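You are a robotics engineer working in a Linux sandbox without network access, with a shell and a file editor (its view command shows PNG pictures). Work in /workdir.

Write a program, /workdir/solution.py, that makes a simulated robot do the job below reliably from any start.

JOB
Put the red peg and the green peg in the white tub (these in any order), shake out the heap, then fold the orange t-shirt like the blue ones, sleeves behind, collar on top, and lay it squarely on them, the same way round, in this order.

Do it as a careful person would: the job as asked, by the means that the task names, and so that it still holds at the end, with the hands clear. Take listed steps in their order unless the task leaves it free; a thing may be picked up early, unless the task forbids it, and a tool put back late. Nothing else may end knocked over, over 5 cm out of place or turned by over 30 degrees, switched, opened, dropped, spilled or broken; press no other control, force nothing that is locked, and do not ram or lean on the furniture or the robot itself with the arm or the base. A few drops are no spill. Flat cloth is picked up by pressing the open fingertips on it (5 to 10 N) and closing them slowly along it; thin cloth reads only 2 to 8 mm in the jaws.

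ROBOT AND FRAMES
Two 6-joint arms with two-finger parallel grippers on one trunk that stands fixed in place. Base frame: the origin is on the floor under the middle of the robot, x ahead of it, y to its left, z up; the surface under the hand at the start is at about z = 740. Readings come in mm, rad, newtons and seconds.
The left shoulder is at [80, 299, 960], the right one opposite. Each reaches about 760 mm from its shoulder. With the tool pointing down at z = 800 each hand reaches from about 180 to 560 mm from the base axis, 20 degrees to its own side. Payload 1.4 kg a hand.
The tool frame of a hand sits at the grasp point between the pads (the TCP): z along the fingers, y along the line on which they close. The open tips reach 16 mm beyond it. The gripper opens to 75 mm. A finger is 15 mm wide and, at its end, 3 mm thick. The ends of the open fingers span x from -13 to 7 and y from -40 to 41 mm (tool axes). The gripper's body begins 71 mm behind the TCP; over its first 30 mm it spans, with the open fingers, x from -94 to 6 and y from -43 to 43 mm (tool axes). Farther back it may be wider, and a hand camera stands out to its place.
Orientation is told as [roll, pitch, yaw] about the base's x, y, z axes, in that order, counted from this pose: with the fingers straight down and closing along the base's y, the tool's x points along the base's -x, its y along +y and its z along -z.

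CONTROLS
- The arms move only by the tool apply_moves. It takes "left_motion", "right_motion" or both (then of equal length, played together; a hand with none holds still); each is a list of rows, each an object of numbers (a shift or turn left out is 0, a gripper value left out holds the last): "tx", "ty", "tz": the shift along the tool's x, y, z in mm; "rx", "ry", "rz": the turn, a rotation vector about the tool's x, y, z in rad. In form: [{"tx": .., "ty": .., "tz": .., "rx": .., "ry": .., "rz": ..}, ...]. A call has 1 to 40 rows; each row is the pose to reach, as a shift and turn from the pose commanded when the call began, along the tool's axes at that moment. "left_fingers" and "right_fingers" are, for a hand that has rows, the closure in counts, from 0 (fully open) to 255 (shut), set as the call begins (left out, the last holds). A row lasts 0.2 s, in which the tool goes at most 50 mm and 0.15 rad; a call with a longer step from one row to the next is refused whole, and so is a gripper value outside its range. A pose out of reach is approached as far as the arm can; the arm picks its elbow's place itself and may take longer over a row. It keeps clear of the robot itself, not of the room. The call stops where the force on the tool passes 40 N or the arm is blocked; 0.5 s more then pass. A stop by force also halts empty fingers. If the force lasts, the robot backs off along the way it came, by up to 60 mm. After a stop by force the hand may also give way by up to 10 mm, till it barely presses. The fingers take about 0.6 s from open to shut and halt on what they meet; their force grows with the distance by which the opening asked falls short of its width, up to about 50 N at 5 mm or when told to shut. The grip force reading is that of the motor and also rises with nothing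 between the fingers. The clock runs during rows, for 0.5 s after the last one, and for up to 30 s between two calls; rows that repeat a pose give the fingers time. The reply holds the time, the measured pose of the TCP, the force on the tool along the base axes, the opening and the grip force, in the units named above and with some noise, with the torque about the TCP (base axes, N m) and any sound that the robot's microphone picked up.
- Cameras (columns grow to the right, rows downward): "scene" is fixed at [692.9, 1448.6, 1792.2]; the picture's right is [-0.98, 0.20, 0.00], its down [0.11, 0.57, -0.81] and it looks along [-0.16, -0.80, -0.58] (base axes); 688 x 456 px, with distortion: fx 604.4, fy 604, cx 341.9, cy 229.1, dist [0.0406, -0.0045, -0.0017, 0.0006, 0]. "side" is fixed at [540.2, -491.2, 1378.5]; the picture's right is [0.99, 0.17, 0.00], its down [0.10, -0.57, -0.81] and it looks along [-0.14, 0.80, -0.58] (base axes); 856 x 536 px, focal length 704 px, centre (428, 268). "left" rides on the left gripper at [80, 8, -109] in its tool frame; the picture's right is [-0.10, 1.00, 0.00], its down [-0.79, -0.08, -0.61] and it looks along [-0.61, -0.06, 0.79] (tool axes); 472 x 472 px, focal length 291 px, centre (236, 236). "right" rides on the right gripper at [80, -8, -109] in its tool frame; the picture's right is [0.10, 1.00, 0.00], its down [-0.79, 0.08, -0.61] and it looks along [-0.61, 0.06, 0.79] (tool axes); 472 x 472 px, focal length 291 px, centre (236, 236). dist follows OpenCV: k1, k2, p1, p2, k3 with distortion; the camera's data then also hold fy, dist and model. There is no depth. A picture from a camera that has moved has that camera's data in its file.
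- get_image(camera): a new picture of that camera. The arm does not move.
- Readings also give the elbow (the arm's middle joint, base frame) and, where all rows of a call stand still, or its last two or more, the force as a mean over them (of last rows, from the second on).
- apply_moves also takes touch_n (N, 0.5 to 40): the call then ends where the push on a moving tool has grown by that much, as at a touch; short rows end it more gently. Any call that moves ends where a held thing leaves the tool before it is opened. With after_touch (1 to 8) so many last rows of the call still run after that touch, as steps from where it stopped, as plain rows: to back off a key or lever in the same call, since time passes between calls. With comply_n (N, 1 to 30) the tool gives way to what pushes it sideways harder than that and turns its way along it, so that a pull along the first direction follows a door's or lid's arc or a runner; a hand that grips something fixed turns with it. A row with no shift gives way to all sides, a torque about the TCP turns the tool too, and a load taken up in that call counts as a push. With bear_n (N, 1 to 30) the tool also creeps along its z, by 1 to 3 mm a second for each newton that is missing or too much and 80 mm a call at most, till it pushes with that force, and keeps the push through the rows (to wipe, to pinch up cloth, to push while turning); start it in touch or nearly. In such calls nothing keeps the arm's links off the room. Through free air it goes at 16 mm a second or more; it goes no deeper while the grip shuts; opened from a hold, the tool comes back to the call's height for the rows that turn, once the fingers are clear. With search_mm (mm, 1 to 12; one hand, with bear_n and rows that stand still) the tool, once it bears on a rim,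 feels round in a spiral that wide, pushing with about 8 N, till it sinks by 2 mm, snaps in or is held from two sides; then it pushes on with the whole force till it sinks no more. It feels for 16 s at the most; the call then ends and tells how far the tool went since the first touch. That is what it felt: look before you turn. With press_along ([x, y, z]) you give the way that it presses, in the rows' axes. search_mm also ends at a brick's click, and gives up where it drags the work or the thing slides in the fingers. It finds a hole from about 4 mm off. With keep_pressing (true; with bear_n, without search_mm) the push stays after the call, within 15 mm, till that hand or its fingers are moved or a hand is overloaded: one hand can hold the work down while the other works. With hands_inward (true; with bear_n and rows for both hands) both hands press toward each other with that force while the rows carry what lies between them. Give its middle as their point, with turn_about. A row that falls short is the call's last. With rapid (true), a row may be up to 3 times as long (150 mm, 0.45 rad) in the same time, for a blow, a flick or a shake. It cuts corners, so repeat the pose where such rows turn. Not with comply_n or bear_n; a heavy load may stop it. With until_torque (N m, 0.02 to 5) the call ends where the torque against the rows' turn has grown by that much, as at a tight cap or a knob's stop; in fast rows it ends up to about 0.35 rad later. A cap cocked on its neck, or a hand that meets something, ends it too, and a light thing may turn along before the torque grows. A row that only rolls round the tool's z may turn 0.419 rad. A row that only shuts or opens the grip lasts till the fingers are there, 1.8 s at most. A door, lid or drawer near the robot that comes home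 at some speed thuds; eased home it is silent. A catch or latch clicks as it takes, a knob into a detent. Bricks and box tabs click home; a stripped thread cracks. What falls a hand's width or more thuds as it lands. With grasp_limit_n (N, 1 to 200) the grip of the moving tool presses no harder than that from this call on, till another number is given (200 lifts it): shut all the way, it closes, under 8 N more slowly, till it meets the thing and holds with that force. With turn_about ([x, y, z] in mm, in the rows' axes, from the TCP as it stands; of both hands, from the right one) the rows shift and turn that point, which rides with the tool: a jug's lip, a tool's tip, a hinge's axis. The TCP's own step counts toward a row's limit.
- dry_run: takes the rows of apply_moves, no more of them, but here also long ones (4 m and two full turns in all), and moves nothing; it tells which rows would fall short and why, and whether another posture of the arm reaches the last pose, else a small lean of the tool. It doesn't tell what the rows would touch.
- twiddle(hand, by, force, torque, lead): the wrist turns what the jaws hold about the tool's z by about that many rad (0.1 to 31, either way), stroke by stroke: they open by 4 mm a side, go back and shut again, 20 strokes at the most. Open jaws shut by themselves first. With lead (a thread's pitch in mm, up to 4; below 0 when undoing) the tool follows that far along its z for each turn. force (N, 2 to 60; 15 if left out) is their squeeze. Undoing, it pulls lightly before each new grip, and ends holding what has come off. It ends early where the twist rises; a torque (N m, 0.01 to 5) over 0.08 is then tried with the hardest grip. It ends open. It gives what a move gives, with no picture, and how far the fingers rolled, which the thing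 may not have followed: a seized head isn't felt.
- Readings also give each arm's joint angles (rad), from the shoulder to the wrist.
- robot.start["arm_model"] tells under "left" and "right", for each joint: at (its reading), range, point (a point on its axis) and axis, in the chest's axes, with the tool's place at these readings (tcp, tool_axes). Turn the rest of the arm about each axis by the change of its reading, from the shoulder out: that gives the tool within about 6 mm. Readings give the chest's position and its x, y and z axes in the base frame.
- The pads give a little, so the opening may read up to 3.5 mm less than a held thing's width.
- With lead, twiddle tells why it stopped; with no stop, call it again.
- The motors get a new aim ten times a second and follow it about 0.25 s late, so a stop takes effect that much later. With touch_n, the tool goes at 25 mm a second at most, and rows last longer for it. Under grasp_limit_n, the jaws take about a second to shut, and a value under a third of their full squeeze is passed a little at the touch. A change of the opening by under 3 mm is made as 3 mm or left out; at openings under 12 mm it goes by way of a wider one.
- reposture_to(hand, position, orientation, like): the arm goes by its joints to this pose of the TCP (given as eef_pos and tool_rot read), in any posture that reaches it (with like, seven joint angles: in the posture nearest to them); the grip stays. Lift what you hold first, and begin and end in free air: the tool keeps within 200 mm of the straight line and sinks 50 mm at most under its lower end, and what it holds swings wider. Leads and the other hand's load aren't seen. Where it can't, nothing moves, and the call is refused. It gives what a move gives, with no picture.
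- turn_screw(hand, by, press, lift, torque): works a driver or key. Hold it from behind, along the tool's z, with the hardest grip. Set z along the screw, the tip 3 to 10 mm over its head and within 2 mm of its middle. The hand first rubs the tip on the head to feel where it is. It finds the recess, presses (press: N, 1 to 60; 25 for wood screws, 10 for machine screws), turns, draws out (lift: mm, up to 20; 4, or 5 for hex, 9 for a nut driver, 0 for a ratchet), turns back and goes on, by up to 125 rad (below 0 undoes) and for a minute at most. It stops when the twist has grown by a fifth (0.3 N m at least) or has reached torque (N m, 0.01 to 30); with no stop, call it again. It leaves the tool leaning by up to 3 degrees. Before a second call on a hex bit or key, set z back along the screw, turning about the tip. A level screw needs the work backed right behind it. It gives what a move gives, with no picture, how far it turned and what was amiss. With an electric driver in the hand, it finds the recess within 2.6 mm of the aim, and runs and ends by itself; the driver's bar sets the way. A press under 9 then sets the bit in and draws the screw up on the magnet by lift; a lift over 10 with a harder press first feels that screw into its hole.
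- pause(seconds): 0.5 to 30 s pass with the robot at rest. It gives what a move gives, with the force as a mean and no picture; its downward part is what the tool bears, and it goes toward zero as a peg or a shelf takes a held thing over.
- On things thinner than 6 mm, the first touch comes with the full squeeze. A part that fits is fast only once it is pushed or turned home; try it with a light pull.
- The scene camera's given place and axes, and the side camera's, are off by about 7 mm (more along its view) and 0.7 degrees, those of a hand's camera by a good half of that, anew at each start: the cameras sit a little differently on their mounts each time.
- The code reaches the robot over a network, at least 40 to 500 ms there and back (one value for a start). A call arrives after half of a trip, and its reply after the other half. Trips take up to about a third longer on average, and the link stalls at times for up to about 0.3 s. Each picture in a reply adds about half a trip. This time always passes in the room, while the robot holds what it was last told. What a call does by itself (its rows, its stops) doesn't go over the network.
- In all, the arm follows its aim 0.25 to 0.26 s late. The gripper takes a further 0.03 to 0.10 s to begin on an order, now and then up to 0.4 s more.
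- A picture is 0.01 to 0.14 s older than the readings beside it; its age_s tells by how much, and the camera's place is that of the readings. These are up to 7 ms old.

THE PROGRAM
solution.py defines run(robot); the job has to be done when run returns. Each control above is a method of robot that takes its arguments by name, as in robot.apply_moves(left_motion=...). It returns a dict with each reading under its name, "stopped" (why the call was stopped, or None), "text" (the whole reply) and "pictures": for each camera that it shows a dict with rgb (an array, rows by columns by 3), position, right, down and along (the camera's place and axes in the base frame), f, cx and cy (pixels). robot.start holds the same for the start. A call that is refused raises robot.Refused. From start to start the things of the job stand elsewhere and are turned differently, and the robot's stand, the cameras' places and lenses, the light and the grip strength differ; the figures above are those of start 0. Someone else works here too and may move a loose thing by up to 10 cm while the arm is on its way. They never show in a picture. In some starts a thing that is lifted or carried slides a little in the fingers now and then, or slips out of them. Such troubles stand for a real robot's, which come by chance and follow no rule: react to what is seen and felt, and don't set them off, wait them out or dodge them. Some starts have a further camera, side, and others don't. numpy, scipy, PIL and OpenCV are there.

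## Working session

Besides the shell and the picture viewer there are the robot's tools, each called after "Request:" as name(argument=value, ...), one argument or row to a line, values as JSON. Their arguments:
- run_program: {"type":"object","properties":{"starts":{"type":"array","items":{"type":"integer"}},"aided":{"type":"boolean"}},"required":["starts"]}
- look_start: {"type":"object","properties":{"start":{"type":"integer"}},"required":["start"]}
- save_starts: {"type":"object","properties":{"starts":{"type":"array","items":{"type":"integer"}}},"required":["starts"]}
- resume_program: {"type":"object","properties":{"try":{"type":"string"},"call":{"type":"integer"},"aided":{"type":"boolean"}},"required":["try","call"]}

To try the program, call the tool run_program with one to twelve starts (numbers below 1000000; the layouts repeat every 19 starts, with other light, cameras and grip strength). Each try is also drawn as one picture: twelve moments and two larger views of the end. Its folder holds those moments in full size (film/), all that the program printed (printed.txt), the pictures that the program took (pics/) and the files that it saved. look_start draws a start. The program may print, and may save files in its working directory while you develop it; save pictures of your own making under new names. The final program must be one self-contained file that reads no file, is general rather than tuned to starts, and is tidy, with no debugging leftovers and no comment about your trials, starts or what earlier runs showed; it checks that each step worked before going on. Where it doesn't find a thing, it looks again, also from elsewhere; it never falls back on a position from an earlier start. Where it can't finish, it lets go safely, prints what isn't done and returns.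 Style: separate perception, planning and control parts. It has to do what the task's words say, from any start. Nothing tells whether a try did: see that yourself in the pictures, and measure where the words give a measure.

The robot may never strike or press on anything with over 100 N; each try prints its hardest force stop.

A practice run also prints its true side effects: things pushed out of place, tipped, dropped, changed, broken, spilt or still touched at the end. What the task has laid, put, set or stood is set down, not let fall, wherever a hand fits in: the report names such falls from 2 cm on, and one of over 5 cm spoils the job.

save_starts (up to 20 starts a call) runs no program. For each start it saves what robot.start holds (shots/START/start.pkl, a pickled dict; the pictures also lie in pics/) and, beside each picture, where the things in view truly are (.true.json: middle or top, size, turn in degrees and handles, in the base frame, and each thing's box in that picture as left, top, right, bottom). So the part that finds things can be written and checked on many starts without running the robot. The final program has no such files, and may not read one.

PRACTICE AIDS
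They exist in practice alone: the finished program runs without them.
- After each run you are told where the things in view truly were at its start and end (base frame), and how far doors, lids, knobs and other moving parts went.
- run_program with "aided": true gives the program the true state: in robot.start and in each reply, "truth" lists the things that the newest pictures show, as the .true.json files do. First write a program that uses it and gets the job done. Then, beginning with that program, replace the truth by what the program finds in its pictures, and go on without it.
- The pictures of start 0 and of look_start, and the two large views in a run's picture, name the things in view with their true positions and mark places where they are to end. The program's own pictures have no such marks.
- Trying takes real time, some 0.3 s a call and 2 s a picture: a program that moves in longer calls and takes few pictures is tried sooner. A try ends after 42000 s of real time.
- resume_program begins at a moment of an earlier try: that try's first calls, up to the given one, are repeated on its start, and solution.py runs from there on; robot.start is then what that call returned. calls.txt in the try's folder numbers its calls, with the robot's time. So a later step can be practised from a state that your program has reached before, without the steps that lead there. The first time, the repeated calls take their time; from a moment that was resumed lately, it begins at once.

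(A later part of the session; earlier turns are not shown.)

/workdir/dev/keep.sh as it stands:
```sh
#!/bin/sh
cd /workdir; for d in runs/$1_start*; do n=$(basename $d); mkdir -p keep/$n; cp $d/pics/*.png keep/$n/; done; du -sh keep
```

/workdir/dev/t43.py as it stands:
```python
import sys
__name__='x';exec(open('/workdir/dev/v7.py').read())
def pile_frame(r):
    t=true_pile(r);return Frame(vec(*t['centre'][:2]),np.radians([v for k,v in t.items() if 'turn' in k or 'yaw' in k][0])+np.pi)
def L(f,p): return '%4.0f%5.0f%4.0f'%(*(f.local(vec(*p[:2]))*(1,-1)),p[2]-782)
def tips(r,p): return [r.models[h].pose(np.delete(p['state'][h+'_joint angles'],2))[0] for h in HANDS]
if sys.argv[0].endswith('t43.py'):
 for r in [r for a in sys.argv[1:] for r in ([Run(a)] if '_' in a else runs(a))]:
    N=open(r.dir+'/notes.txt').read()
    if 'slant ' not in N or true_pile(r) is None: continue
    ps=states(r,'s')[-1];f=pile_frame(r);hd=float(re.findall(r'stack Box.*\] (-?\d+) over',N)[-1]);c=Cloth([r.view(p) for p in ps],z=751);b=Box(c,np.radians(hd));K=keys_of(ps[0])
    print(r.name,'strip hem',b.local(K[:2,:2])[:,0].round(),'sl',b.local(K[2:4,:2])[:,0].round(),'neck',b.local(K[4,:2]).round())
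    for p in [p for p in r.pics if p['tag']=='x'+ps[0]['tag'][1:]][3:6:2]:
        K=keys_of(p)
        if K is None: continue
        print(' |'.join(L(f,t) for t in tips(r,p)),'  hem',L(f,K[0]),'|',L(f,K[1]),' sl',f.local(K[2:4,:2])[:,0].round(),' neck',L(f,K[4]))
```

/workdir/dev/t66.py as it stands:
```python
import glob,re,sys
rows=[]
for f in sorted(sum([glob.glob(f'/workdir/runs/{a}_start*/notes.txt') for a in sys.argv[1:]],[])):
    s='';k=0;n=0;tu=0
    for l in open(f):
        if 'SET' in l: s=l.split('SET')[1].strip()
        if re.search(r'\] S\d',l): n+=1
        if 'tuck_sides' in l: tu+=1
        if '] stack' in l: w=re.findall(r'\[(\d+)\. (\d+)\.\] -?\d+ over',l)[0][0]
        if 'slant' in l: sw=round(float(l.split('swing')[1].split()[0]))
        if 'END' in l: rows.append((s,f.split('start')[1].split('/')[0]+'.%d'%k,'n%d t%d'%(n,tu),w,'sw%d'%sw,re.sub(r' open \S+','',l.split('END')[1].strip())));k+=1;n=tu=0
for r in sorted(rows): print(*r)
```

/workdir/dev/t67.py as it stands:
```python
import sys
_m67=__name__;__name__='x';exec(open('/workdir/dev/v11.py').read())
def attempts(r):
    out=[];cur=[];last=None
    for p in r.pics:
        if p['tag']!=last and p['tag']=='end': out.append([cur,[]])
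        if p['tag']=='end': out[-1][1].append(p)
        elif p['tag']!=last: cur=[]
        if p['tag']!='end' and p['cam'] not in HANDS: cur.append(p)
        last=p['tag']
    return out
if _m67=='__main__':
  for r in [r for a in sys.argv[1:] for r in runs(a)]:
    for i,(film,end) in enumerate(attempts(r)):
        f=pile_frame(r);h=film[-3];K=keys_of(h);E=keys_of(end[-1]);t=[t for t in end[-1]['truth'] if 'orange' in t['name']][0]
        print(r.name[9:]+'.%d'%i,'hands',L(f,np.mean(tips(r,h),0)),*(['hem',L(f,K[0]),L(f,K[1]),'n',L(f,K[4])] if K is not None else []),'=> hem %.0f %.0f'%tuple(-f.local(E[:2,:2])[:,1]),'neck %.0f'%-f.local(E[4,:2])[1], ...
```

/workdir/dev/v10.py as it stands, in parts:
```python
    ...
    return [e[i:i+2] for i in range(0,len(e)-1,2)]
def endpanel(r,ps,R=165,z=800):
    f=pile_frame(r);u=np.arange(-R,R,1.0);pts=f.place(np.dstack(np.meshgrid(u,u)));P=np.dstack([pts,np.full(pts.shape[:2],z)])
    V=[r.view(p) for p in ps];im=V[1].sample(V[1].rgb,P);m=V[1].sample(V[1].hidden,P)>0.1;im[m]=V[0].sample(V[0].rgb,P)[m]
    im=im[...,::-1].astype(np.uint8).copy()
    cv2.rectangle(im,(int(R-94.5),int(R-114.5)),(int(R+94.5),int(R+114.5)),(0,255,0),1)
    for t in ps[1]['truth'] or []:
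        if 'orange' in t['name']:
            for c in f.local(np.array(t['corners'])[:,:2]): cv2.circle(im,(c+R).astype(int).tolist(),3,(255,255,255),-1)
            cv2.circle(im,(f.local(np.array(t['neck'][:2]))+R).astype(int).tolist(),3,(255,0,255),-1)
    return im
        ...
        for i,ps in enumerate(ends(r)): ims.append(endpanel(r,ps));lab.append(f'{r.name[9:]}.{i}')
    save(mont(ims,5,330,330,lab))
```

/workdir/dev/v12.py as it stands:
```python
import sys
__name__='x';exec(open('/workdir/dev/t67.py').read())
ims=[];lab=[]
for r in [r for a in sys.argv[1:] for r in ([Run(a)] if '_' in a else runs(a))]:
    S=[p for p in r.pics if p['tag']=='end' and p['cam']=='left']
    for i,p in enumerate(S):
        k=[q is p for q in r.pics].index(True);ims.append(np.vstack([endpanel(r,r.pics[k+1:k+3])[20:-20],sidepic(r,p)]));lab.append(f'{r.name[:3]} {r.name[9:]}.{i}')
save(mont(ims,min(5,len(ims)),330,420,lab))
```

```bash
cd /workdir && dev/keep.sh 040; python3 dev/t66.py 040; grep -h "TROUBLE\|STOP\|REFUSED\|short by" runs/040*/notes.txt | cut -d']' -f2 | cut -c1-70 | sed 's/[0-9. ]*$//' | sort | uniq -c; sed -i 's/save(mont(ims,5,330,330,lab))/save(mont(ims,7,235,235,lab))/; s/R=165,z=800/R=150,z=793/' dev/v10.py; sed -i 's/endpanel(r,r.pics\[k+1:k+3\])/endpanel(r,r.pics[k+1:k+3],165)/' dev/v12.py; python3 dev/v10.py 040
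```

```text
831M	keep
0 102.0 n7 t1 172 sw112 e0.25 s0.03 o0.41 c0.86 m1.02 f0.36 h0.30 | u 103 -86 f 99 -107 top 34 cuffs 28 hem 82 neck -18
0 107.1 n4 t1 164 sw145 e0.37 s0.36 o0.32 c0.82 m0.66 f0.40 h0.73 | u 103 -96 f 92 -109 top 37 cuffs 30 hem 89 neck 14
0 107.3 n12 t2 190 sw145 e0.84 s0.73 o0.34 c0.72 m0.78 f0.48 h0.62 | u 99 -94 f 80 -112 top 34 cuffs -23 hem 94 neck 4
0 115.1 n8 t1 168 sw145 e0.45 s0.19 o0.34 c1.04 m0.12 f0.36 h0.69 | u 114 -79 f 92 -113 top 36 cuffs 38 hem 89 neck 2
0 115.3 n7 t1 158 sw145 e1.14 s0.50 o0.34 c1.43 m0.96 f0.40 h0.62 | u 110 -80 f 80 -139 top 34 cuffs 91 hem 82 neck 59
0 125.1 n11 t2 175 sw128 e0.67 s0.43 o0.29 c0.85 m0.48 f0.40 h0.49 | u 92 -88 f 89 -123 top 33 cuffs 16 hem 103 neck -25
0 81.1 n8 t1 176 sw0 e0.66 s0.74 o0.54 c0.74 m0.24 f0.38 h0.65 | u 96 -113 f 103 -106 top 29 cuffs 14 hem 102 neck -1
0 82.0 n4 t1 175 sw0 e0.47 s0.93 o0.61 c0.74 m0.66 f0.37 h0.21 | u 112 -100 f 93 -111 top 32 cuffs 29 hem 161 neck -12
0 82.2 n5 t1 168 sw0 e1.03 s0.81 o0.50 c0.70 m0.54 f0.43 h0.14 | u 88 -116 f 101 -107 top 32 cuffs 15 hem 87 neck -0
0 84.0 n7 t1 169 sw60 e0.36 s0.25 o0.33 c0.59 m0.72 f0.36 h0.77 | u 91 -92 f 109 -99 top 36 cuffs 82 hem 109 neck 9
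0 84.2 n5 t1 166 sw60 e0.33 s0.22 o0.38 c0.63 m0.42 f0.39 h0.55 | u 87 -98 f 99 -111 top 32 cuffs 68 hem 112 neck -1
0 85.1 n13 t2 168 sw0 e0.28 s0.32 o0.34 c0.82 m0.06 f0.38 h0.41 | u 94 -93 f 111 -96 top 33 cuffs 51 hem 97 neck 1
0 90.0 n7 t1 174 sw0 e0.16 s0.16 o0.31 c0.76 m0.24 f0.36 h0.43 | u 104 -80 f 99 -107 top 35 cuffs 44 hem 82 neck -8
0 90.2 n7 t1 178 sw0 e0.44 s0.64 o0.35 c1.01 m1.32 f0.38 h0.65 | u 104 -95 f 98 -104 top 38 cuffs -5 hem 104 neck 27
0 91.1 n5 t1 171 sw0 e0.44 s0.64 o0.42 c1.16 m0.84 f0.49 h0.44 | u 110 -95 f 105 -117 top 37 cuffs 36 hem 25 neck 2
0 92.0 n8 t1 162 sw76 e0.82 s0.45 o0.52 c0.94 m0.42 f0.39 h0.35 | u 88 -116 f 106 -100 top 33 cuffs 71 hem 137 neck -22
0 92.2 n5 t1 174 sw68 e0.64 s0.23 o0.33 c0.72 m0.72 f0.39 h0.32 | u 83 -117 f 96 -108 top 33 cuffs 23 hem 71 neck -35
0 93.1 n8 t1 176 sw60 e0.57 s0.34 o0.33 c0.76 m0.54 f0.37 h0.35 | u 90 -107 f 99 -105 top 30 cuffs 3 hem 118 neck 1
1 107.0 n4 t1 175 sw145 e0.14 s0.08 o0.31 c0.66 m0.78 f0.40 h0.65 | u 93 -85 f 102 -112 top 37 cuffs 78 hem 126 neck -10
1 107.2 n6 t1 174 sw145 e0.51 s0.43 o0.29 c0.70 m0.12 f0.46 h0.72 | u 95 -81 f 93 -112 top 36 cuffs 32 hem 108 neck -1
1 115.0 n5 t1 168 sw145 e0.67 s0.18 o0.34 c1.01 m0.90 f0.39 h0.44 | u 92 -77 f 92 -117 top 31 cuffs 51 hem 93 neck 37
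1 115.2 n5 t1 167 sw145 e1.01 s0.76 o0.51 c1.06 m0.48 f0.45 h1.03 | u 96 -70 f 77 -113 top 43 cuffs 78 hem 143 neck 16
1 125.0 n4 t1 175 sw128 e0.68 s1.02 o1.15 c1.03 m0.84 f0.36 h0.42 | u 107 -99 f 100 -114 top 28 cuffs 90 hem 134 neck -25
1 125.2 n9 t1 160 sw145 e0.63 s0.59 o0.47 c0.97 m0.54 f0.39 h0.39 | u 108 -91 f 93 -122 top 31 cuffs 80 hem 107 neck 19
1 81.0 n7 t1 161 sw0 e0.39 s0.10 o0.53 c0.76 m0.36 f0.37 h0.77 | u 99 -82 f 106 -103 top 35 cuffs 96 hem 58 neck 13
1 81.2 n9 t1 170 sw0 e0.46 s0.34 o0.51 c0.83 m0.30 f0.38 h0.70 | u 105 -83 f 113 -103 top 33 cuffs 56 hem 106 neck 10
1 82.1 n6 t1 158 sw0 e0.52 s0.68 o0.27 c0.89 m0.24 f0.40 h0.10 | u 101 -100 f 116 -113 top 31 cuffs 26 hem 162 neck -7
1 82.3 n9 t1 159 sw0 e0.31 s0.15 o0.39 c0.71 m0.30 f0.41 h0.28 | u 104 -77 f 117 -110 top 35 cuffs 49 hem 124 neck 6
1 84.1 n7 t1 170 sw60 e0.18 s0.23 o0.48 c0.65 m1.02 f0.37 h0.75 | u 96 -90 f 99 -103 top 35 cuffs 89 hem 110 neck 18
1 85.0 n12 t1 162 sw0 e0.47 s0.53 o0.45 c0.85 m0.36 f0.42 h0.38 | u 87 -96 f 95 -106 top 35 cuffs 79 hem 69 neck -17
1 90.1 n8 t1 180 sw0 e0.37 s0.20 o0.27 c0.73 m0.06 f0.39 h0.38 | u 107 -77 f 105 -99 top 34 cuffs 51 hem 119 neck 7
1 91.0 n10 t2 188 sw0 e0.24 s0.29 o0.46 c0.81 m0.72 f0.37 h0.45 | u 99 -91 f 110 -95 top 31 cuffs 43 hem 88 neck 4
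1 91.2 n11 t1 173 sw0 e0.51 s0.76 o0.69 c0.99 m0.60 f0.40 h0.55 | u 111 -101 f 111 -97 top 33 cuffs 17 hem 106 neck 23
1 92.1 n6 t1 171 sw72 e0.28 s0.09 o0.43 c0.82 m0.24 f0.41 h0.59 | u 89 -82 f 109 -97 top 36 cuffs 56 hem 109 neck -16
1 92.3 n6 t1 173 sw68 e0.74 s0.34 o0.28 c0.91 m0.24 f0.38 h0.36 | u 88 -118 f 108 -104 top 32 cuffs -2 hem 94 neck -23
1 93.0 n18 t1 171 sw60 e0.47 s0.15 o0.32 c0.65 m0.54 f0.42 h0.49 | u 82 -102 f 112 -100 top 34 cuffs 53 hem 75 neck -13
      1  STOP stopped in row 7 (left hand): the held thing left the tool; the
      2  TROUBLE lay a hand did not get to its place
      1  TROUBLE lay stopped in row 7 (left hand): the held thing left the too
      1  TROUBLE pinch a move fell short
     12  TROUBLE pinch the cloth is not between the fingers
      1  TROUBLE shake_out the cloth is not between the fingers
      2  left hand out of reach, approached as far as the arm can: row 1 (row
      1  left hand out of reach, approached as far as the arm can: row 10 (row
      1  left hand out of reach, approached as far as the arm can: row 11 (row
      1  right hand out of reach, approached as far as the arm can: row 11 (ro
```

View /workdir/view/a.png

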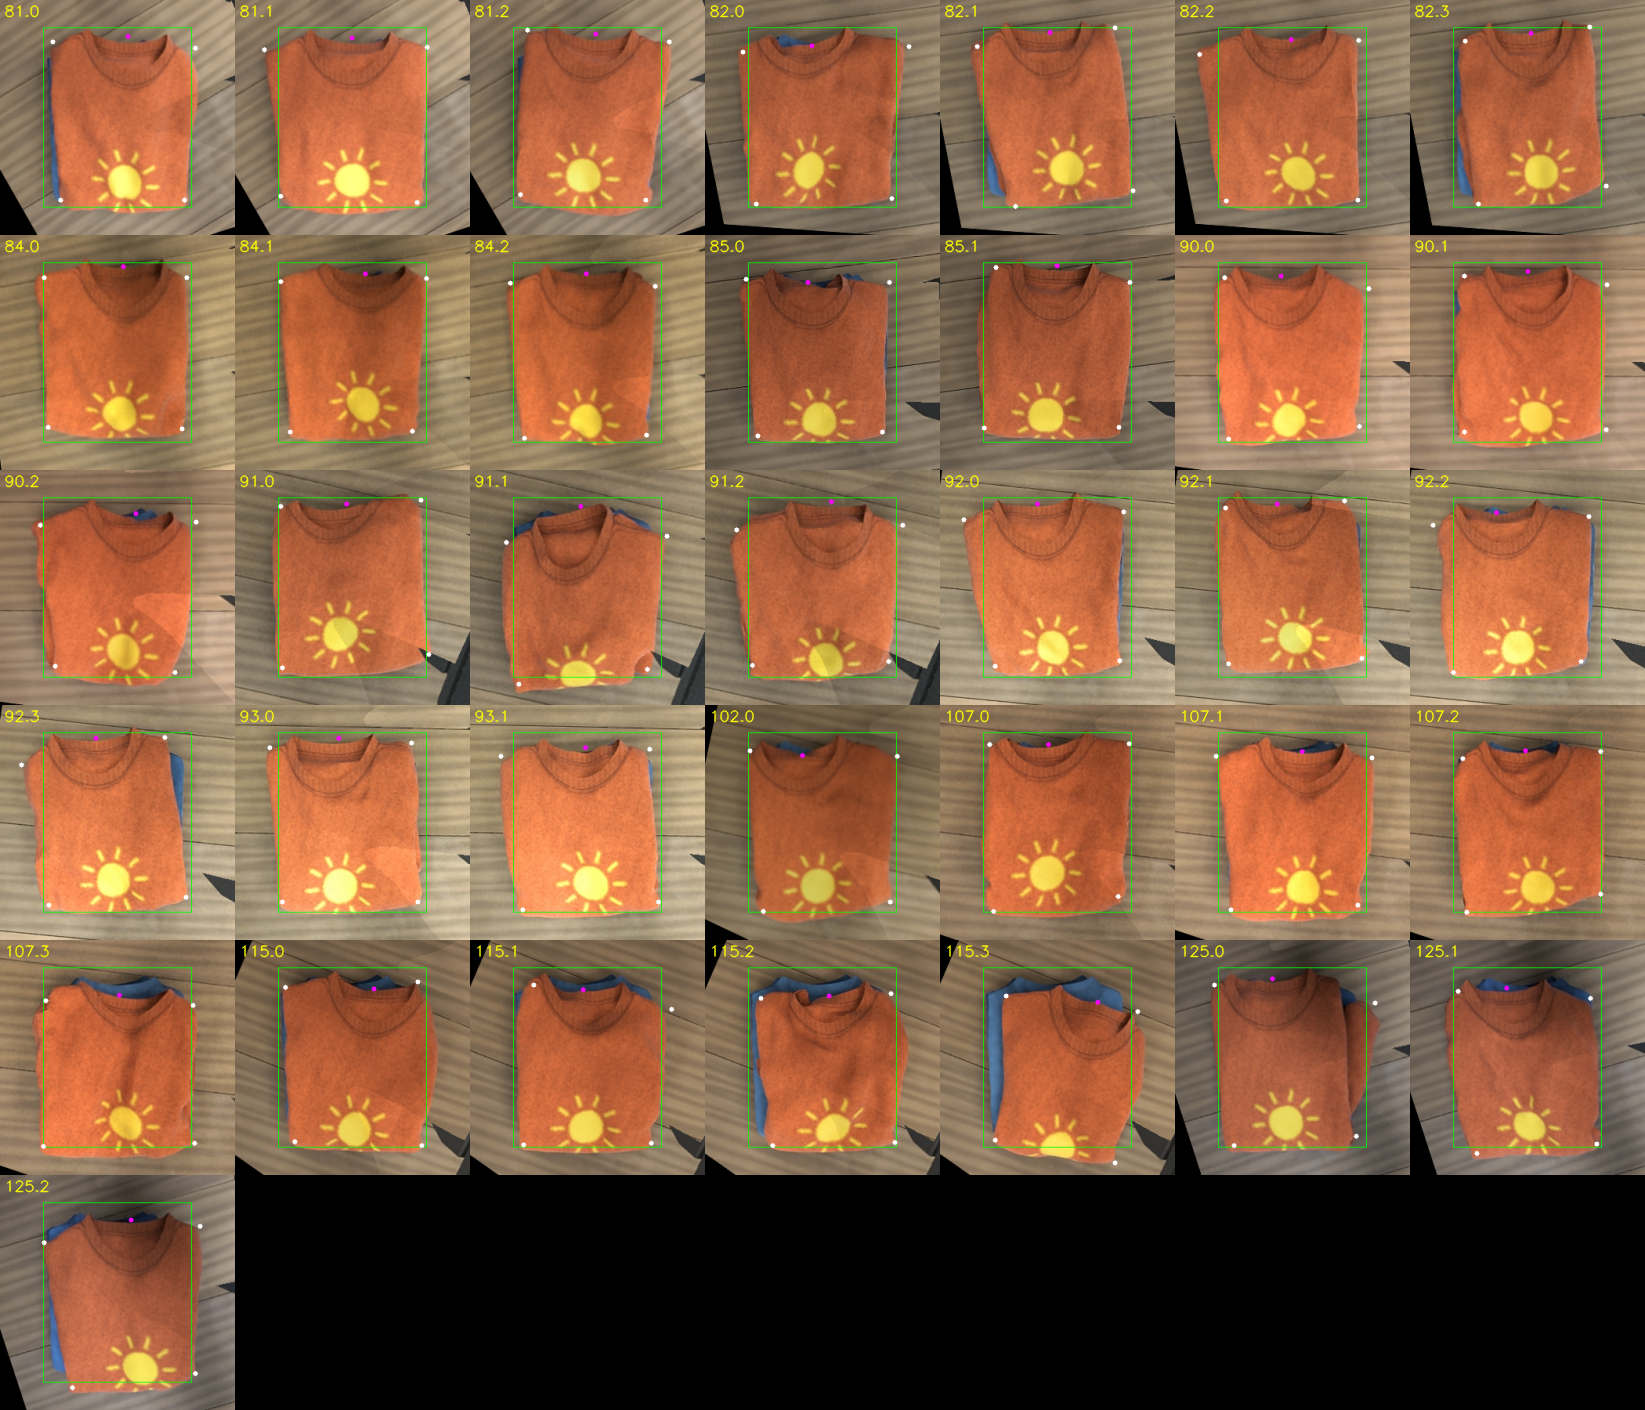

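```bash
cd /workdir && wc -l src/*.py && ls dev runs keep | head -150 && cat dev/spy.py dev/e15.py dev/build.sh
```

```text
   50 src/a_head.py
   93 src/b_kin.py
  108 src/c_view.py
  289 src/d_calib.py
   48 src/e_things.py
  133 src/f_cloth.py
  191 src/g_shirt.py
  246 src/m_paths.py
  200 src/n_moves.py
  166 src/r_rig.py
  178 src/s_job.py
  280 src/t_shirt.py
   31 src/u_run.py
 2013 total
dev:
ba.py
build.sh
c0.py
c1.py
e1.py
e10.py
e11.py
e12.py
e13.py
e14.py
e15.py
e16.py
e2.py
e3.py
e4.py
e5.py
e6.py
e7.py
e8.py
e9.py
ed.py
fake.py
keep.sh
kin0.py
l.sh
last.sh
mont.py
r.sh
res.py
rig0.py
rod.py
spy.py
src_two
src_v1
src_v2
src_v3
src_v4
src_v5
src_v6
sum.py
t1.py
t10.py
t11.py
t12.py
t13.py
t14.py
t15.py
t16.py
t17.py
t18.py
t19.py
t2.py
t20.py
t21.py
t22.py
t23.py
t24.py
t25.py
t26.py
t27.py
t28.py
t29.py
t3.py
t30.py
t31.py
t32.py
t33.py
t34.py
t35.py
t36.py
t37.py
t38.py
t39.py
t4.py
t40.py
t41.py
t42.py
t43.py
t44.py
t45.py
t46.py
t47.py
t48.py
t49.py
t5.py
t50.py
t51.py
t52.py
t53.py
t54.py
t55.py
t56.py
t57.py
t58.py
t59.py
t6.py
t60.py
t61.py
t62.py
t63.py
t64.py
t65.py
t66.py
t67.py
t68.py
t69.py
t7.py
t70.py
t71.py
t72.py
t8.py
t9.py
tap.py
v1.py
v10.py
v11.py
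v12.py
v2.py
v3.py
v4.py
v5.py
v6.py
v7.py
v8.py
v9.py

keep:
036_start106
036_start76
036_start78
036_start79
036_start80
036_start83
036_start86
036_start87
036_start88
036_start89
036_start94
036_start96
037_start76
038_start76
039_start76
040_start102
040_start107
040_start115
040_start125
040_start81
040_start82
040_start84


TUNE=dict(hold=1,crease=0,twist=0.7,end=89,roll=0.55,land=130,press=8.5,throw=2,tilt=0.75,rounds=11,width=182,pleat=40,mid=220,bite=56,rise=130,inset=26)
FILM=False
def angles(rig,st,g):
    def ang(h,q,jaw):
        ax=rig.models[h].pose(q)[1];s=np.sign(ax[:2,1]@toward(jaw));ax=ax*(s,s,1)
        return '%.0f/%.0f/%.0f'%(np.degrees(wrap(heading_of(ax[:,1])-jaw)),np.degrees(np.arctan2(-ax[2,0],-ax[2,2])),np.degrees(np.arcsin(ax[2,1])))
    return ' '.join(h[0]+' '+' '.join(ang(h,st[h][i],g[h][i].jaw) for i in (0,3,4,8)) for h in HANDS)
def fmt(x):
    if isinstance(x,Box): return 'Box(%s %s %d over %.0f fill %.2f)'%(x.origin.round(),x.size.round(),np.degrees(wrap(x.collar_heading)),x.overhang,x.filled)
    if isinstance(x,Layout): return 'Lay(%s %d m%.2f)'%(x.origin.round(),np.degrees(wrap(x.angle)),x.misfit)
    if isinstance(x,Frame): return 'Frame(%s %d)'%(x.origin.round(),np.degrees(wrap(x.angle)))
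    if isinstance(x,Cloth): return 'Cloth(%d%s)'%(x.area/100,'' if x.print_place is None else ' sun')
    if isinstance(x,Spot): return 'Spot(%s %d)'%(x.middle.round(),np.degrees(wrap(x.heading)))
    if isinstance(x,Spread): return 'Spread(%d y%d %s)'%(x.span,x.centre,[round(v) for v in x.leads.values()])
    if isinstance(x,(list,tuple)): return '['+' '.join(map(fmt,x))+']'
    if isinstance(x,dict): return '{'+','.join(k[0] for k in x)+'}'
    if isinstance(x,float): return '%.1f'%x
    return str(x)[:30]
def spy(tap):
    def wrapm(cls,name,after=None,quiet=False):
        fn=getattr(cls,name)
        def w(self,*a,**k):
            rig=self.rig
            if not quiet: tap.note(name,*map(fmt,a))
            try: r=fn(self,*a,**k)
            except Trouble as t:
                if not getattr(t,'noted',0): tap.note('TROUBLE',name,t,rig.width('left'),rig.width('right')); t.noted=1
                raise
            if after: after(self,r,*a)
            return r
        setattr(cls,name,w)
    def tagged(cls,name,tag):
        fn=getattr(cls,name)
        def w(self,*a,**k):
            tap.keep('tag',tag); return fn(self,*a,**k)
        setattr(cls,name,w)
    def pinched(self,r,steps,*a):
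        o=[];rig=self.rig
        for h,q in steps.items():
            p,ax=rig.models[h].pose(q[0]); o.append((h[0],p[:2].round().astype(int).tolist(),'jaw',round(np.degrees(heading_of(ax[:,1]))),'w',rig.width(h)))
            tap.keep('pinch',(h,p,ax[:,1],cnt[0]))
        tap.note('  pinched',*o)
    cnt=[0]; sv=ShirtWork.survey
    def survey(self,*a):
        cnt[0]+=1; tap.keep('tag','s%d'%cnt[0]); c=sv(self,*a); tap.keep('tag','x%d'%cnt[0])
        tap.note('S%d'%cnt[0],fmt(c)); return c
    ShirtWork.survey=survey
    for n in ('shake_out','lay_again','lay','tuck_sides','stack','put_down'): wrapm(ShirtWork,n)
    tagged(ShirtWork,'locate_pile','pile'); tagged(ShirtWork,'inspect','end')
    wrapm(ShirtWork,'locate_pile',lambda s,r:tap.note('Box(%s %s %d)'%(s.pile.middle.round(),s.pile.size.round(),np.degrees(wrap(s.pile.collar_heading)))),True)
    def ended(s,r):
        o=['%s%.2f'%(k[0],v) for k,v in r.items() if k!='place' or v>0.1]
        for t in tap.truth or []:
            if 'orange' in t['name']:
                C=s.pile.local(np.array(t['corners'])[:,:2]);K=s.pile.local(np.array(t['own_corners']+[t['neck']])[:,:2])
                o.append('| u %.0f %.0f f %.0f %.0f top %.0f open %.2f cuffs %.0f hem %.0f neck %.0f'%(C[:,0].max(),C[:,0].min(),-min(C[:,1].min(),K[4,1]),-C[:,1].max(),t['top_z']-782,t['lies_open'],K[2,0]-K[3,0],K[0,0]-K[1,0],K[4,0]))
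        tap.note('END',*o)
    wrapm(ShirtWork,'inspect',ended,True)
    wrapm(Lookout,'calibrate',lambda s,r:keep_models(tap,s.rig),True)
    def filmed(name):
        fn=getattr(ShirtWork,name)
        def w(self,*a,**k):
            rig=self.rig
            def play(*a,**k):
                Rig.play(rig,*a,**k); rig.look('side' if 'side' in tap.start['pictures'] or tap.start['clock']>1 else 'scene')
            rig.play=play
            try: return fn(self,*a,**k)
            finally: del rig.play
        setattr(ShirtWork,name,w)
    if FILM: filmed('stack')
    wrapm(ClothHands,'pinch',pinched,True); wrapm(PegWork,'advance',None,True); wrapm(ShirtWork,'survey',None,True)
_run=run
ALLOWED_FLAWS=(0,)*7
TUNE.update(rounds=40)
SETS=[dict(crease=0),dict(crease=1)]
class Enough(Exception): pass
def run(robot):
    tap=Tap(robot); spy(tap); tap.note(TUNE); k=itertools.count(start_no()); fold=ShirtWork.fold; adv=ShirtWork.advance; n=[0]
    def varied(self):
        if n[0]>19: raise Enough
        s=SETS[next(k)%len(SETS)]; TUNE.update(s); tap.note('SET',*s.values()); return fold(self)
    def advance(self,c):
        n[0]+=1
        if n[0]>25 and self.strip_heading is None: raise Enough
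        return adv(self,c)
    ShirtWork.fold=varied; ShirtWork.advance=advance
    try: _run(tap)
    except Enough: pass
    except Exception:
        tap.note(traceback.format_exc()[-700:]); print('EXC')
#!/bin/sh
cd /workdir; cat src/*.py dev/tap.py "$@" > solution.py; python3 -m py_compile solution.py
```

```bash
cd /workdir && cat src/t_shirt.py src/u_run.py
```

```text
# ---------------------------------------------------------------- control: the t-shirt
TAUT = 3.5


class ClothHands:
    """Pinches cloth up and lets it go."""

    HOVER, CREEP_FROM, CREEP = 75.0, 20.0, 55.0
    EMPTY = 1.0

    def __init__(self, rig):
        self.rig = rig

    def pinch(self, steps, opening=PINCH_OPENING, newtons=6.0):
        """Pinches in the first of the postures."""
        rig = self.rig
        rig.settle()
        down = part_of(steps, 0, 1)
        near = all(np.linalg.norm(rig.aimed_tip(hand) - rig.models[hand].pose(q)[0]) < 40 for hand, q in down.items())
        path = rig.path().wait(2) if near else rig.path().travel(rig.backed_off(down, self.HOVER))
        path.through(rig.backed_off(down, self.CREEP_FROM), 150, ease=False).through(down, self.CREEP, ease=False)
        rig.play(path.press(down, newtons / 2, 1).press(down, newtons, 1), dict.fromkeys(down, opening))
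        path = rig.path().press(down, newtons + 0.5, 4).through(rig.backed_off(down, 15), GENTLE)
        rig.play(path, dict.fromkeys(down, 0))
        self.check_hold(down)

    def pinch_all_layers(self, steps):
        """Pinches with both hands, and harder again where the jaws read too thin for the layers underneath."""
        thin = HANDS
        for opening, newtons in ((TUNE["bite"], TUNE["press"]), (58, 11), (62, 13)):
            self.pinch({hand: steps[hand] for hand in thin}, opening, newtons)
            thin = [hand for hand in HANDS if self.rig.width(hand) < max(3.9, 0.66 * min(self.rig.width(OTHER[hand]), 8))]
            if not thin:
                break

    def pat(self, hand, goals):
        """Presses the open fingertips on the cloth at each goal that is in reach, which flattens it and sets its folds."""
        rig = self.rig
        path = rig.path()
        for q in rig.plan({hand: [goal for goal in goals if rig.reaches(hand, goal)] or goals})[hand]:
            down = {hand: q[None]}
            up = rig.backed_off(down, 64)
            path.travel(up).through(down, GENTLE, ease=False).wait(TUNE["hold"]).through(up, STEADY)
        rig.play(path.travel({hand: [OVERVIEW]}), {hand: FULL_OPENING})
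        rig.settle()

    def holds(self, hand):
        return self.EMPTY < self.rig.width(hand) < 32

    def check_hold(self, hands):
        if not all(self.holds(hand) for hand in hands):
            raise Trouble("the cloth is not between the fingers")

    def release(self, hands, shift=(0, 0), opening=PINCH_OPENING):
        """Opens the fingers, takes them up and away, and returns to where the cameras see the table."""
        rig = self.rig
        path = rig.path().wait(2).through(rig.shifted({hand: vec(*shift, 12) for hand in hands}), GENTLE, ease=False)
        path.through(rig.backed_off({hand: path.rows[hand][-1:] for hand in hands}, 60), STEADY, ease=False)
        rig.play(path.travel({hand: [OVERVIEW] for hand in hands}), dict.fromkeys(hands, opening))
        rig.settle(hands)

    def let_go(self, hands):
        """Releases wherever the hands have come to stand, going on from there after each stop."""
        rig = self.rig
        for some in (hands, *([hand] for hand in hands), hands):
            busy = [hand for hand in some if self.holds(hand) or np.abs(rig.aim[hand] - OVERVIEW).max() > 0.05]
            with contextlib.suppress(Trouble):
                if busy:
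                    rig.grip(dict.fromkeys(busy, PINCH_OPENING))
                    self.release(busy)

    def spanned(self, steps):
        """The postures, set as much farther apart or closer together as the taut cloth has let the hands go."""
        rig = self.rig
        span, aimed = (np.linalg.norm(tip("left") - tip("right")) for tip in (rig.tip, rig.aimed_tip))
        tips = {hand: rig.models[hand].pose(q)[0] for hand, q in steps.items()}
        stretch = (tips["left"] - tips["right"]) * (span / aimed - 1) / 2
        return {hand: rig.path().bent(hand, q, tips[hand] + SIDE[hand] * stretch) for hand, q in steps.items()}

    @staticmethod
    def shake(path, steps):
        """Goes up through the first two postures, then jerks between the second and the third."""
        path.through(part_of(steps, 0, 2), 380).pull(TAUT * (len(steps) == 2))
        for index in (2, 1, 2, 1):
            path.through(part_of(steps, index, index + 1), 2000, ease=False)
        return path


class ShirtWork:
    """Opens the heap out, folds it, and lays it on the pile. Each step is chosen by how the shirt is seen to lie."""

    INSETS = PINCH_INSET + 13.0 * np.arange(5)

    def __init__(self, rig, lookout):
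        self.rig, self.lookout = rig, lookout
        self.hands, self.shapes = ClothHands(rig), FoldedShapes()
        self.pile, self.lane = None, 0.0
        self.strip_heading, self.guesses_left, self.misses = None, 0, 0

    def locate_pile(self):
        """Finds the pile, and the lane beside it in which the shirt is spread."""
        self.pile, _ = self.lookout.search(find_pile, "blue pile", "right", 500, self.pile and self.pile.middle)
        self.rig.things["pile"] = (self.pile.middle, 155)
        self.lane = np.clip(self.pile.corners()[:, 1].max() + 255, -40, 50)

    def survey(self):
        """The shirt as it lies, seen from further places where the usual ones do not show all of it."""
        views, cloth = self.lookout.overview(OPEN), None
        further = [("right", self.pile.middle), ("left", vec(480, 330)), ("right", vec(600, -150)), ("right", vec(330, -380))]
        while True:
            with contextlib.suppress(Trouble):
                cloth = Cloth(views, z=TABLE_Z + (5 if self.strip_heading is None else 11))
            if cloth and (cloth.outline_seen > 0.9 or not further):
                return cloth
            if not further:
                raise Trouble("the orange t-shirt was not found")
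            views.append(self.lookout.look_at(*further.pop(0), 450))

    def fold(self):
        """Works on the shirt until it lies on the pile. Returns its flaws there."""
        self.strip_heading, self.guesses_left = None, 0
        for _ in range(TUNE["rounds"]):
            try:
                stacked = self.advance(self.survey())
                self.misses = 0
                if stacked:
                    return self.inspect()
            except Trouble:
                self.put_down()
                self.misses += 1
                if self.misses > 5:
                    raise
        raise Trouble("the t-shirt did not come to lie flat")

    def advance(self, cloth):
        """Does the next step. Returns whether that was the last one."""
        heading, self.strip_heading = self.strip_heading, None
        strip = heading is not None and self.misses < 3 and neat_strip(cloth, heading)
        if strip:
            self.strip_heading = heading
            if TUNE["crease"]:
                self.hands.pat("left" if np.sin(heading) > 0 else "right", crease_goals(strip))
            self.stack(strip)
            self.hands.pat("right", smoothing_goals(self.pile))
            return True
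        layout = self.shapes.fit(cloth)
        frame = self.misses < 2 and open_frame(cloth, layout)
        if frame:
            self.strip_heading = self.tuck_sides(cloth, frame)
            with contextlib.suppress(Trouble):
                self.locate_pile()
        elif self.guesses_left > (not layout.is_known) and cloth.area > 42e3 and self.lay_again(cloth, layout):
            self.guesses_left = 3 if layout.is_known else self.guesses_left - 1
        else:
            self.shake_out(cloth)
            self.guesses_left = 3
        return False

    def in_turn(self, choices):
        """The choices, beginning with a later one after each miss."""
        first = self.misses % max(len(choices), 1)
        return choices[first:] + choices[:first]

    def reachable(self, hand, tip, least):
        """A pinch as near to a corner as the hand can get."""
        goals = [pinch_goal(tip, inset) for inset in self.INSETS if inset >= least]
        return next((goal for goal in goals if self.rig.try_plan({hand: [goal]})[0]), goals[-1])

    def shake_out(self, cloth):
        """One hand lifts the shirt by a corner and shakes it; the other then takes what hung lowest."""
        rig = self.rig
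        for goal in self.in_turn(first_holds(cloth, self.pile)):
            steps, _ = min((rig.try_plan({hand: [goal]}) for hand in HANDS), key=lambda planned: planned[1])
            if steps:
                break
        else:
            raise Trouble("the t-shirt is out of reach")
        self.hands.pinch(steps)
        (holder,) = steps
        steps = rig.plan({holder: trail_goals(holder, goal.point[:2], self.lane)})
        path = self.hands.shake(rig.path(), steps)
        rig.play(path.through(part_of(steps, 3, 4), 330).through(part_of(steps, 4), 330))
        self.hands.check_hold([holder])
        taker, held = OTHER[holder], rig.tip(holder)[:2]
        tip = Cloth([rig.look(taker)]).farthest_from(held + (0, 150 * SIDE[holder]))
        if self.pile.outside(tip.middle) < 25:
            raise Trouble("the t-shirt's end lies against the pile")
        self.hands.pinch(rig.plan({taker: [pinch_goal(tip, PINCH_INSET - 4)]}))
        grips = {hand: Grip(Spot(rig.tip(hand)[:2], rig.jaw(hand)), None) for hand in HANDS}
        spread = Spread(grips, self.lane)
        self.lay(rig.plan({hand: spread.lifting(hand) + spread.laying(hand) for hand in HANDS}, holding=True))

    def lay_again(self, cloth, layout):
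        """Takes the shirt by better holds and lays it anew. Returns whether any were in reach."""
        for grips, inset in itertools.product(self.in_turn(grip_choices(cloth, layout, self.pile)[:6]), self.INSETS[:4]):
            spread = Spread(grips, self.lane)
            steps, _ = self.rig.try_plan({hand: [self.reachable(hand, grips[hand].tip, inset)]
                                          + spread.lifting(hand) + spread.laying(hand) for hand in HANDS})
            if steps:
                self.hands.pinch(steps)
                self.lay(part_of(steps, 1))
                return True
        return False

    def lay(self, steps):
        rig = self.rig
        rig.play(self.hands.shake(rig.path(), steps))
        self.hands.check_hold(HANDS)
        steps = self.hands.spanned(part_of(steps, 3))
        path = rig.path().pull(TAUT).through(part_of(steps, 0, 1), 350).through(part_of(steps, 1), 330)
        rig.play(path.pull(TAUT).wait(1).pull(0))
        self.hands.release(HANDS, (-12, 0))

    def tuck_sides(self, cloth, frame):
        """Folds both sides behind. Returns the heading of the collar, which then points slantwise away."""
        rig = self.rig
        for strip in strip_frames(near_side(frame), self.pile):
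            steps, _ = rig.try_plan(tuck_goals(cloth, frame, TUNE["width"], strip))
            if steps and rig.try_plan(middle_goals(Frame(strip.place((0, 18)), strip.angle), 60))[0]:
                break
        else:
            raise Trouble("the fold line is out of reach")
        self.hands.pinch(steps, TUNE["pleat"])
        rig.play(rig.path().through(part_of(steps, 1, 2), 200).pull(TAUT))
        self.hands.check_hold(HANDS)
        steps = self.hands.spanned(part_of(steps, 2))
        path = rig.path().pull(TAUT).through(part_of(steps, 0, 2), 150).wait(1).pull(TAUT)
        rig.play(path.through(part_of(steps, 2), 130).pull(TAUT / 2).wait(1).pull(0))
        self.hands.release(HANDS, 12 * near_side(frame) * strip.axes[:, 0], 24)
        return strip.collar_heading

    def stack(self, strip):
        rig = self.rig
        line = Frame(strip.place((0, TUNE["mid"] - strip.size[1] / 2)), strip.angle)
        for half in strip.size[0] / 2 - TUNE["inset"] + vec(0, 4, 8, 12):
            if rig.try_plan(middle_goals(line, half))[0]:
                break
        else:
            raise Trouble("the hands have no room side by side")
        for ease in range(0, 70, 4):
            carry = Carry(line, half, self.pile, ease)
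            if all(rig.reaches("left", goal) for goal in carry.goals["left"]) and (steps := rig.try_plan(carry.goals)[0]):
                break
        else:
            raise Trouble("the pile is out of reach")
        rig.robot.note("slant", ease, "swing", carry.swing, "half", round(half), angles(rig, steps, carry.goals))
        self.hands.pinch_all_layers(steps)
        rig.play(rig.path().through(part_of(steps, 1, 2), TUNE["rise"]))
        rig.play(rig.path().through(part_of(steps, 2, 4), 150))
        self.hands.check_hold(HANDS)
        path = rig.path().wait(3)
        for index, rows in ((4, 2), (5, 1), (6, 1)):
            path.through(part_of(steps, index, index + 1), GENTLE, ease=False, rows=rows * (carry.swing > 0))
        rig.play(path.through(part_of(steps, 7), GENTLE))
        self.hands.release(HANDS, -12 * toward(self.pile.collar_heading), 28)

    def inspect(self):
        hump = packet_top(self.lookout.look_across("left", self.pile.middle, PILE_Z + 48), self.pile) - PILE_Z - 30
        shut, view = self.lookout.look_down("right", self.pile.place((0, -15)))
        flaws = packet_flaws(Cloth([shut, view], z=PILE_Z + 11), self.pile)
        blue = view.on_level(pixels_of(shrink(view.colours().blue & ~view.hidden, 3)), PILE_Z)[:, :2]
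        beside = self.pile.outside(blue)
        return {**flaws, "hump": hump / 20, "place": ((beside > 25) & (beside < 120)).sum() / 600}

    def put_down(self):
        """After a mishap, one hand takes what it still holds to the middle of the table, and both let go."""
        rig = self.rig
        lifting = [hand for hand in HANDS if self.hands.holds(hand) and rig.tip(hand)[2] > TABLE_Z + 55]
        with contextlib.suppress(Trouble):
            rig.settle()
            for hand in lifting[-1:]:
                self.hands.let_go([OTHER[hand]])
                points = [over((TRAIL_X + 30, self.lane + y * SIDE[hand]), z) for y, z in ((0, 420), (-120, 330), (120, 50))]
                goals = [Goal(point, natural_jaw(hand, point), 1.0, sway=0.5) for point in points]
                steps = rig.plan({hand: goals})
                path = rig.path().through(rig.shifted({hand: max(TABLE_Z + 300 - rig.tip(hand)[2], 0) * UP}), STEADY)
                rig.play(path.travel(steps, STEADY).through(part_of(steps, 1), STEADY))
        self.hands.let_go(HANDS)


# ---------------------------------------------------------------- control: the job
ALLOWED_FLAWS = (0.9, 0.95, 1.0, 1.0)


def fold_neatly(shirt):
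    """Folds the shirt onto the pile, and does it over where it does not lie neatly there."""
    shirt.locate_pile()
    for allowed in ALLOWED_FLAWS:
        flaws = shirt.fold()
        if max(flaws.values()) <= allowed:
            return
    raise Trouble(f"it lies on the pile, but is off in its {max(flaws, key=flaws.get)}")


def run(robot):
    rig = Rig(robot)
    lookout = Lookout(rig)
    pegs, shirt = PegWork(rig, lookout), ShirtWork(rig, lookout)
    steps = [("looking over the table", lookout.calibrate),
             ("putting the pegs in the tub", lambda: pegs.stow(("red", "green"))),
             ("folding the t-shirt onto the pile", lambda: fold_neatly(shirt))]
    for index, (_, step) in enumerate(steps):
        try:
            step()
        except Trouble as trouble:
            shirt.put_down()
            print(f"Not done: {'; '.join(name for name, _ in steps[index:])} ({trouble}).")
            return
    print("Done.")
```

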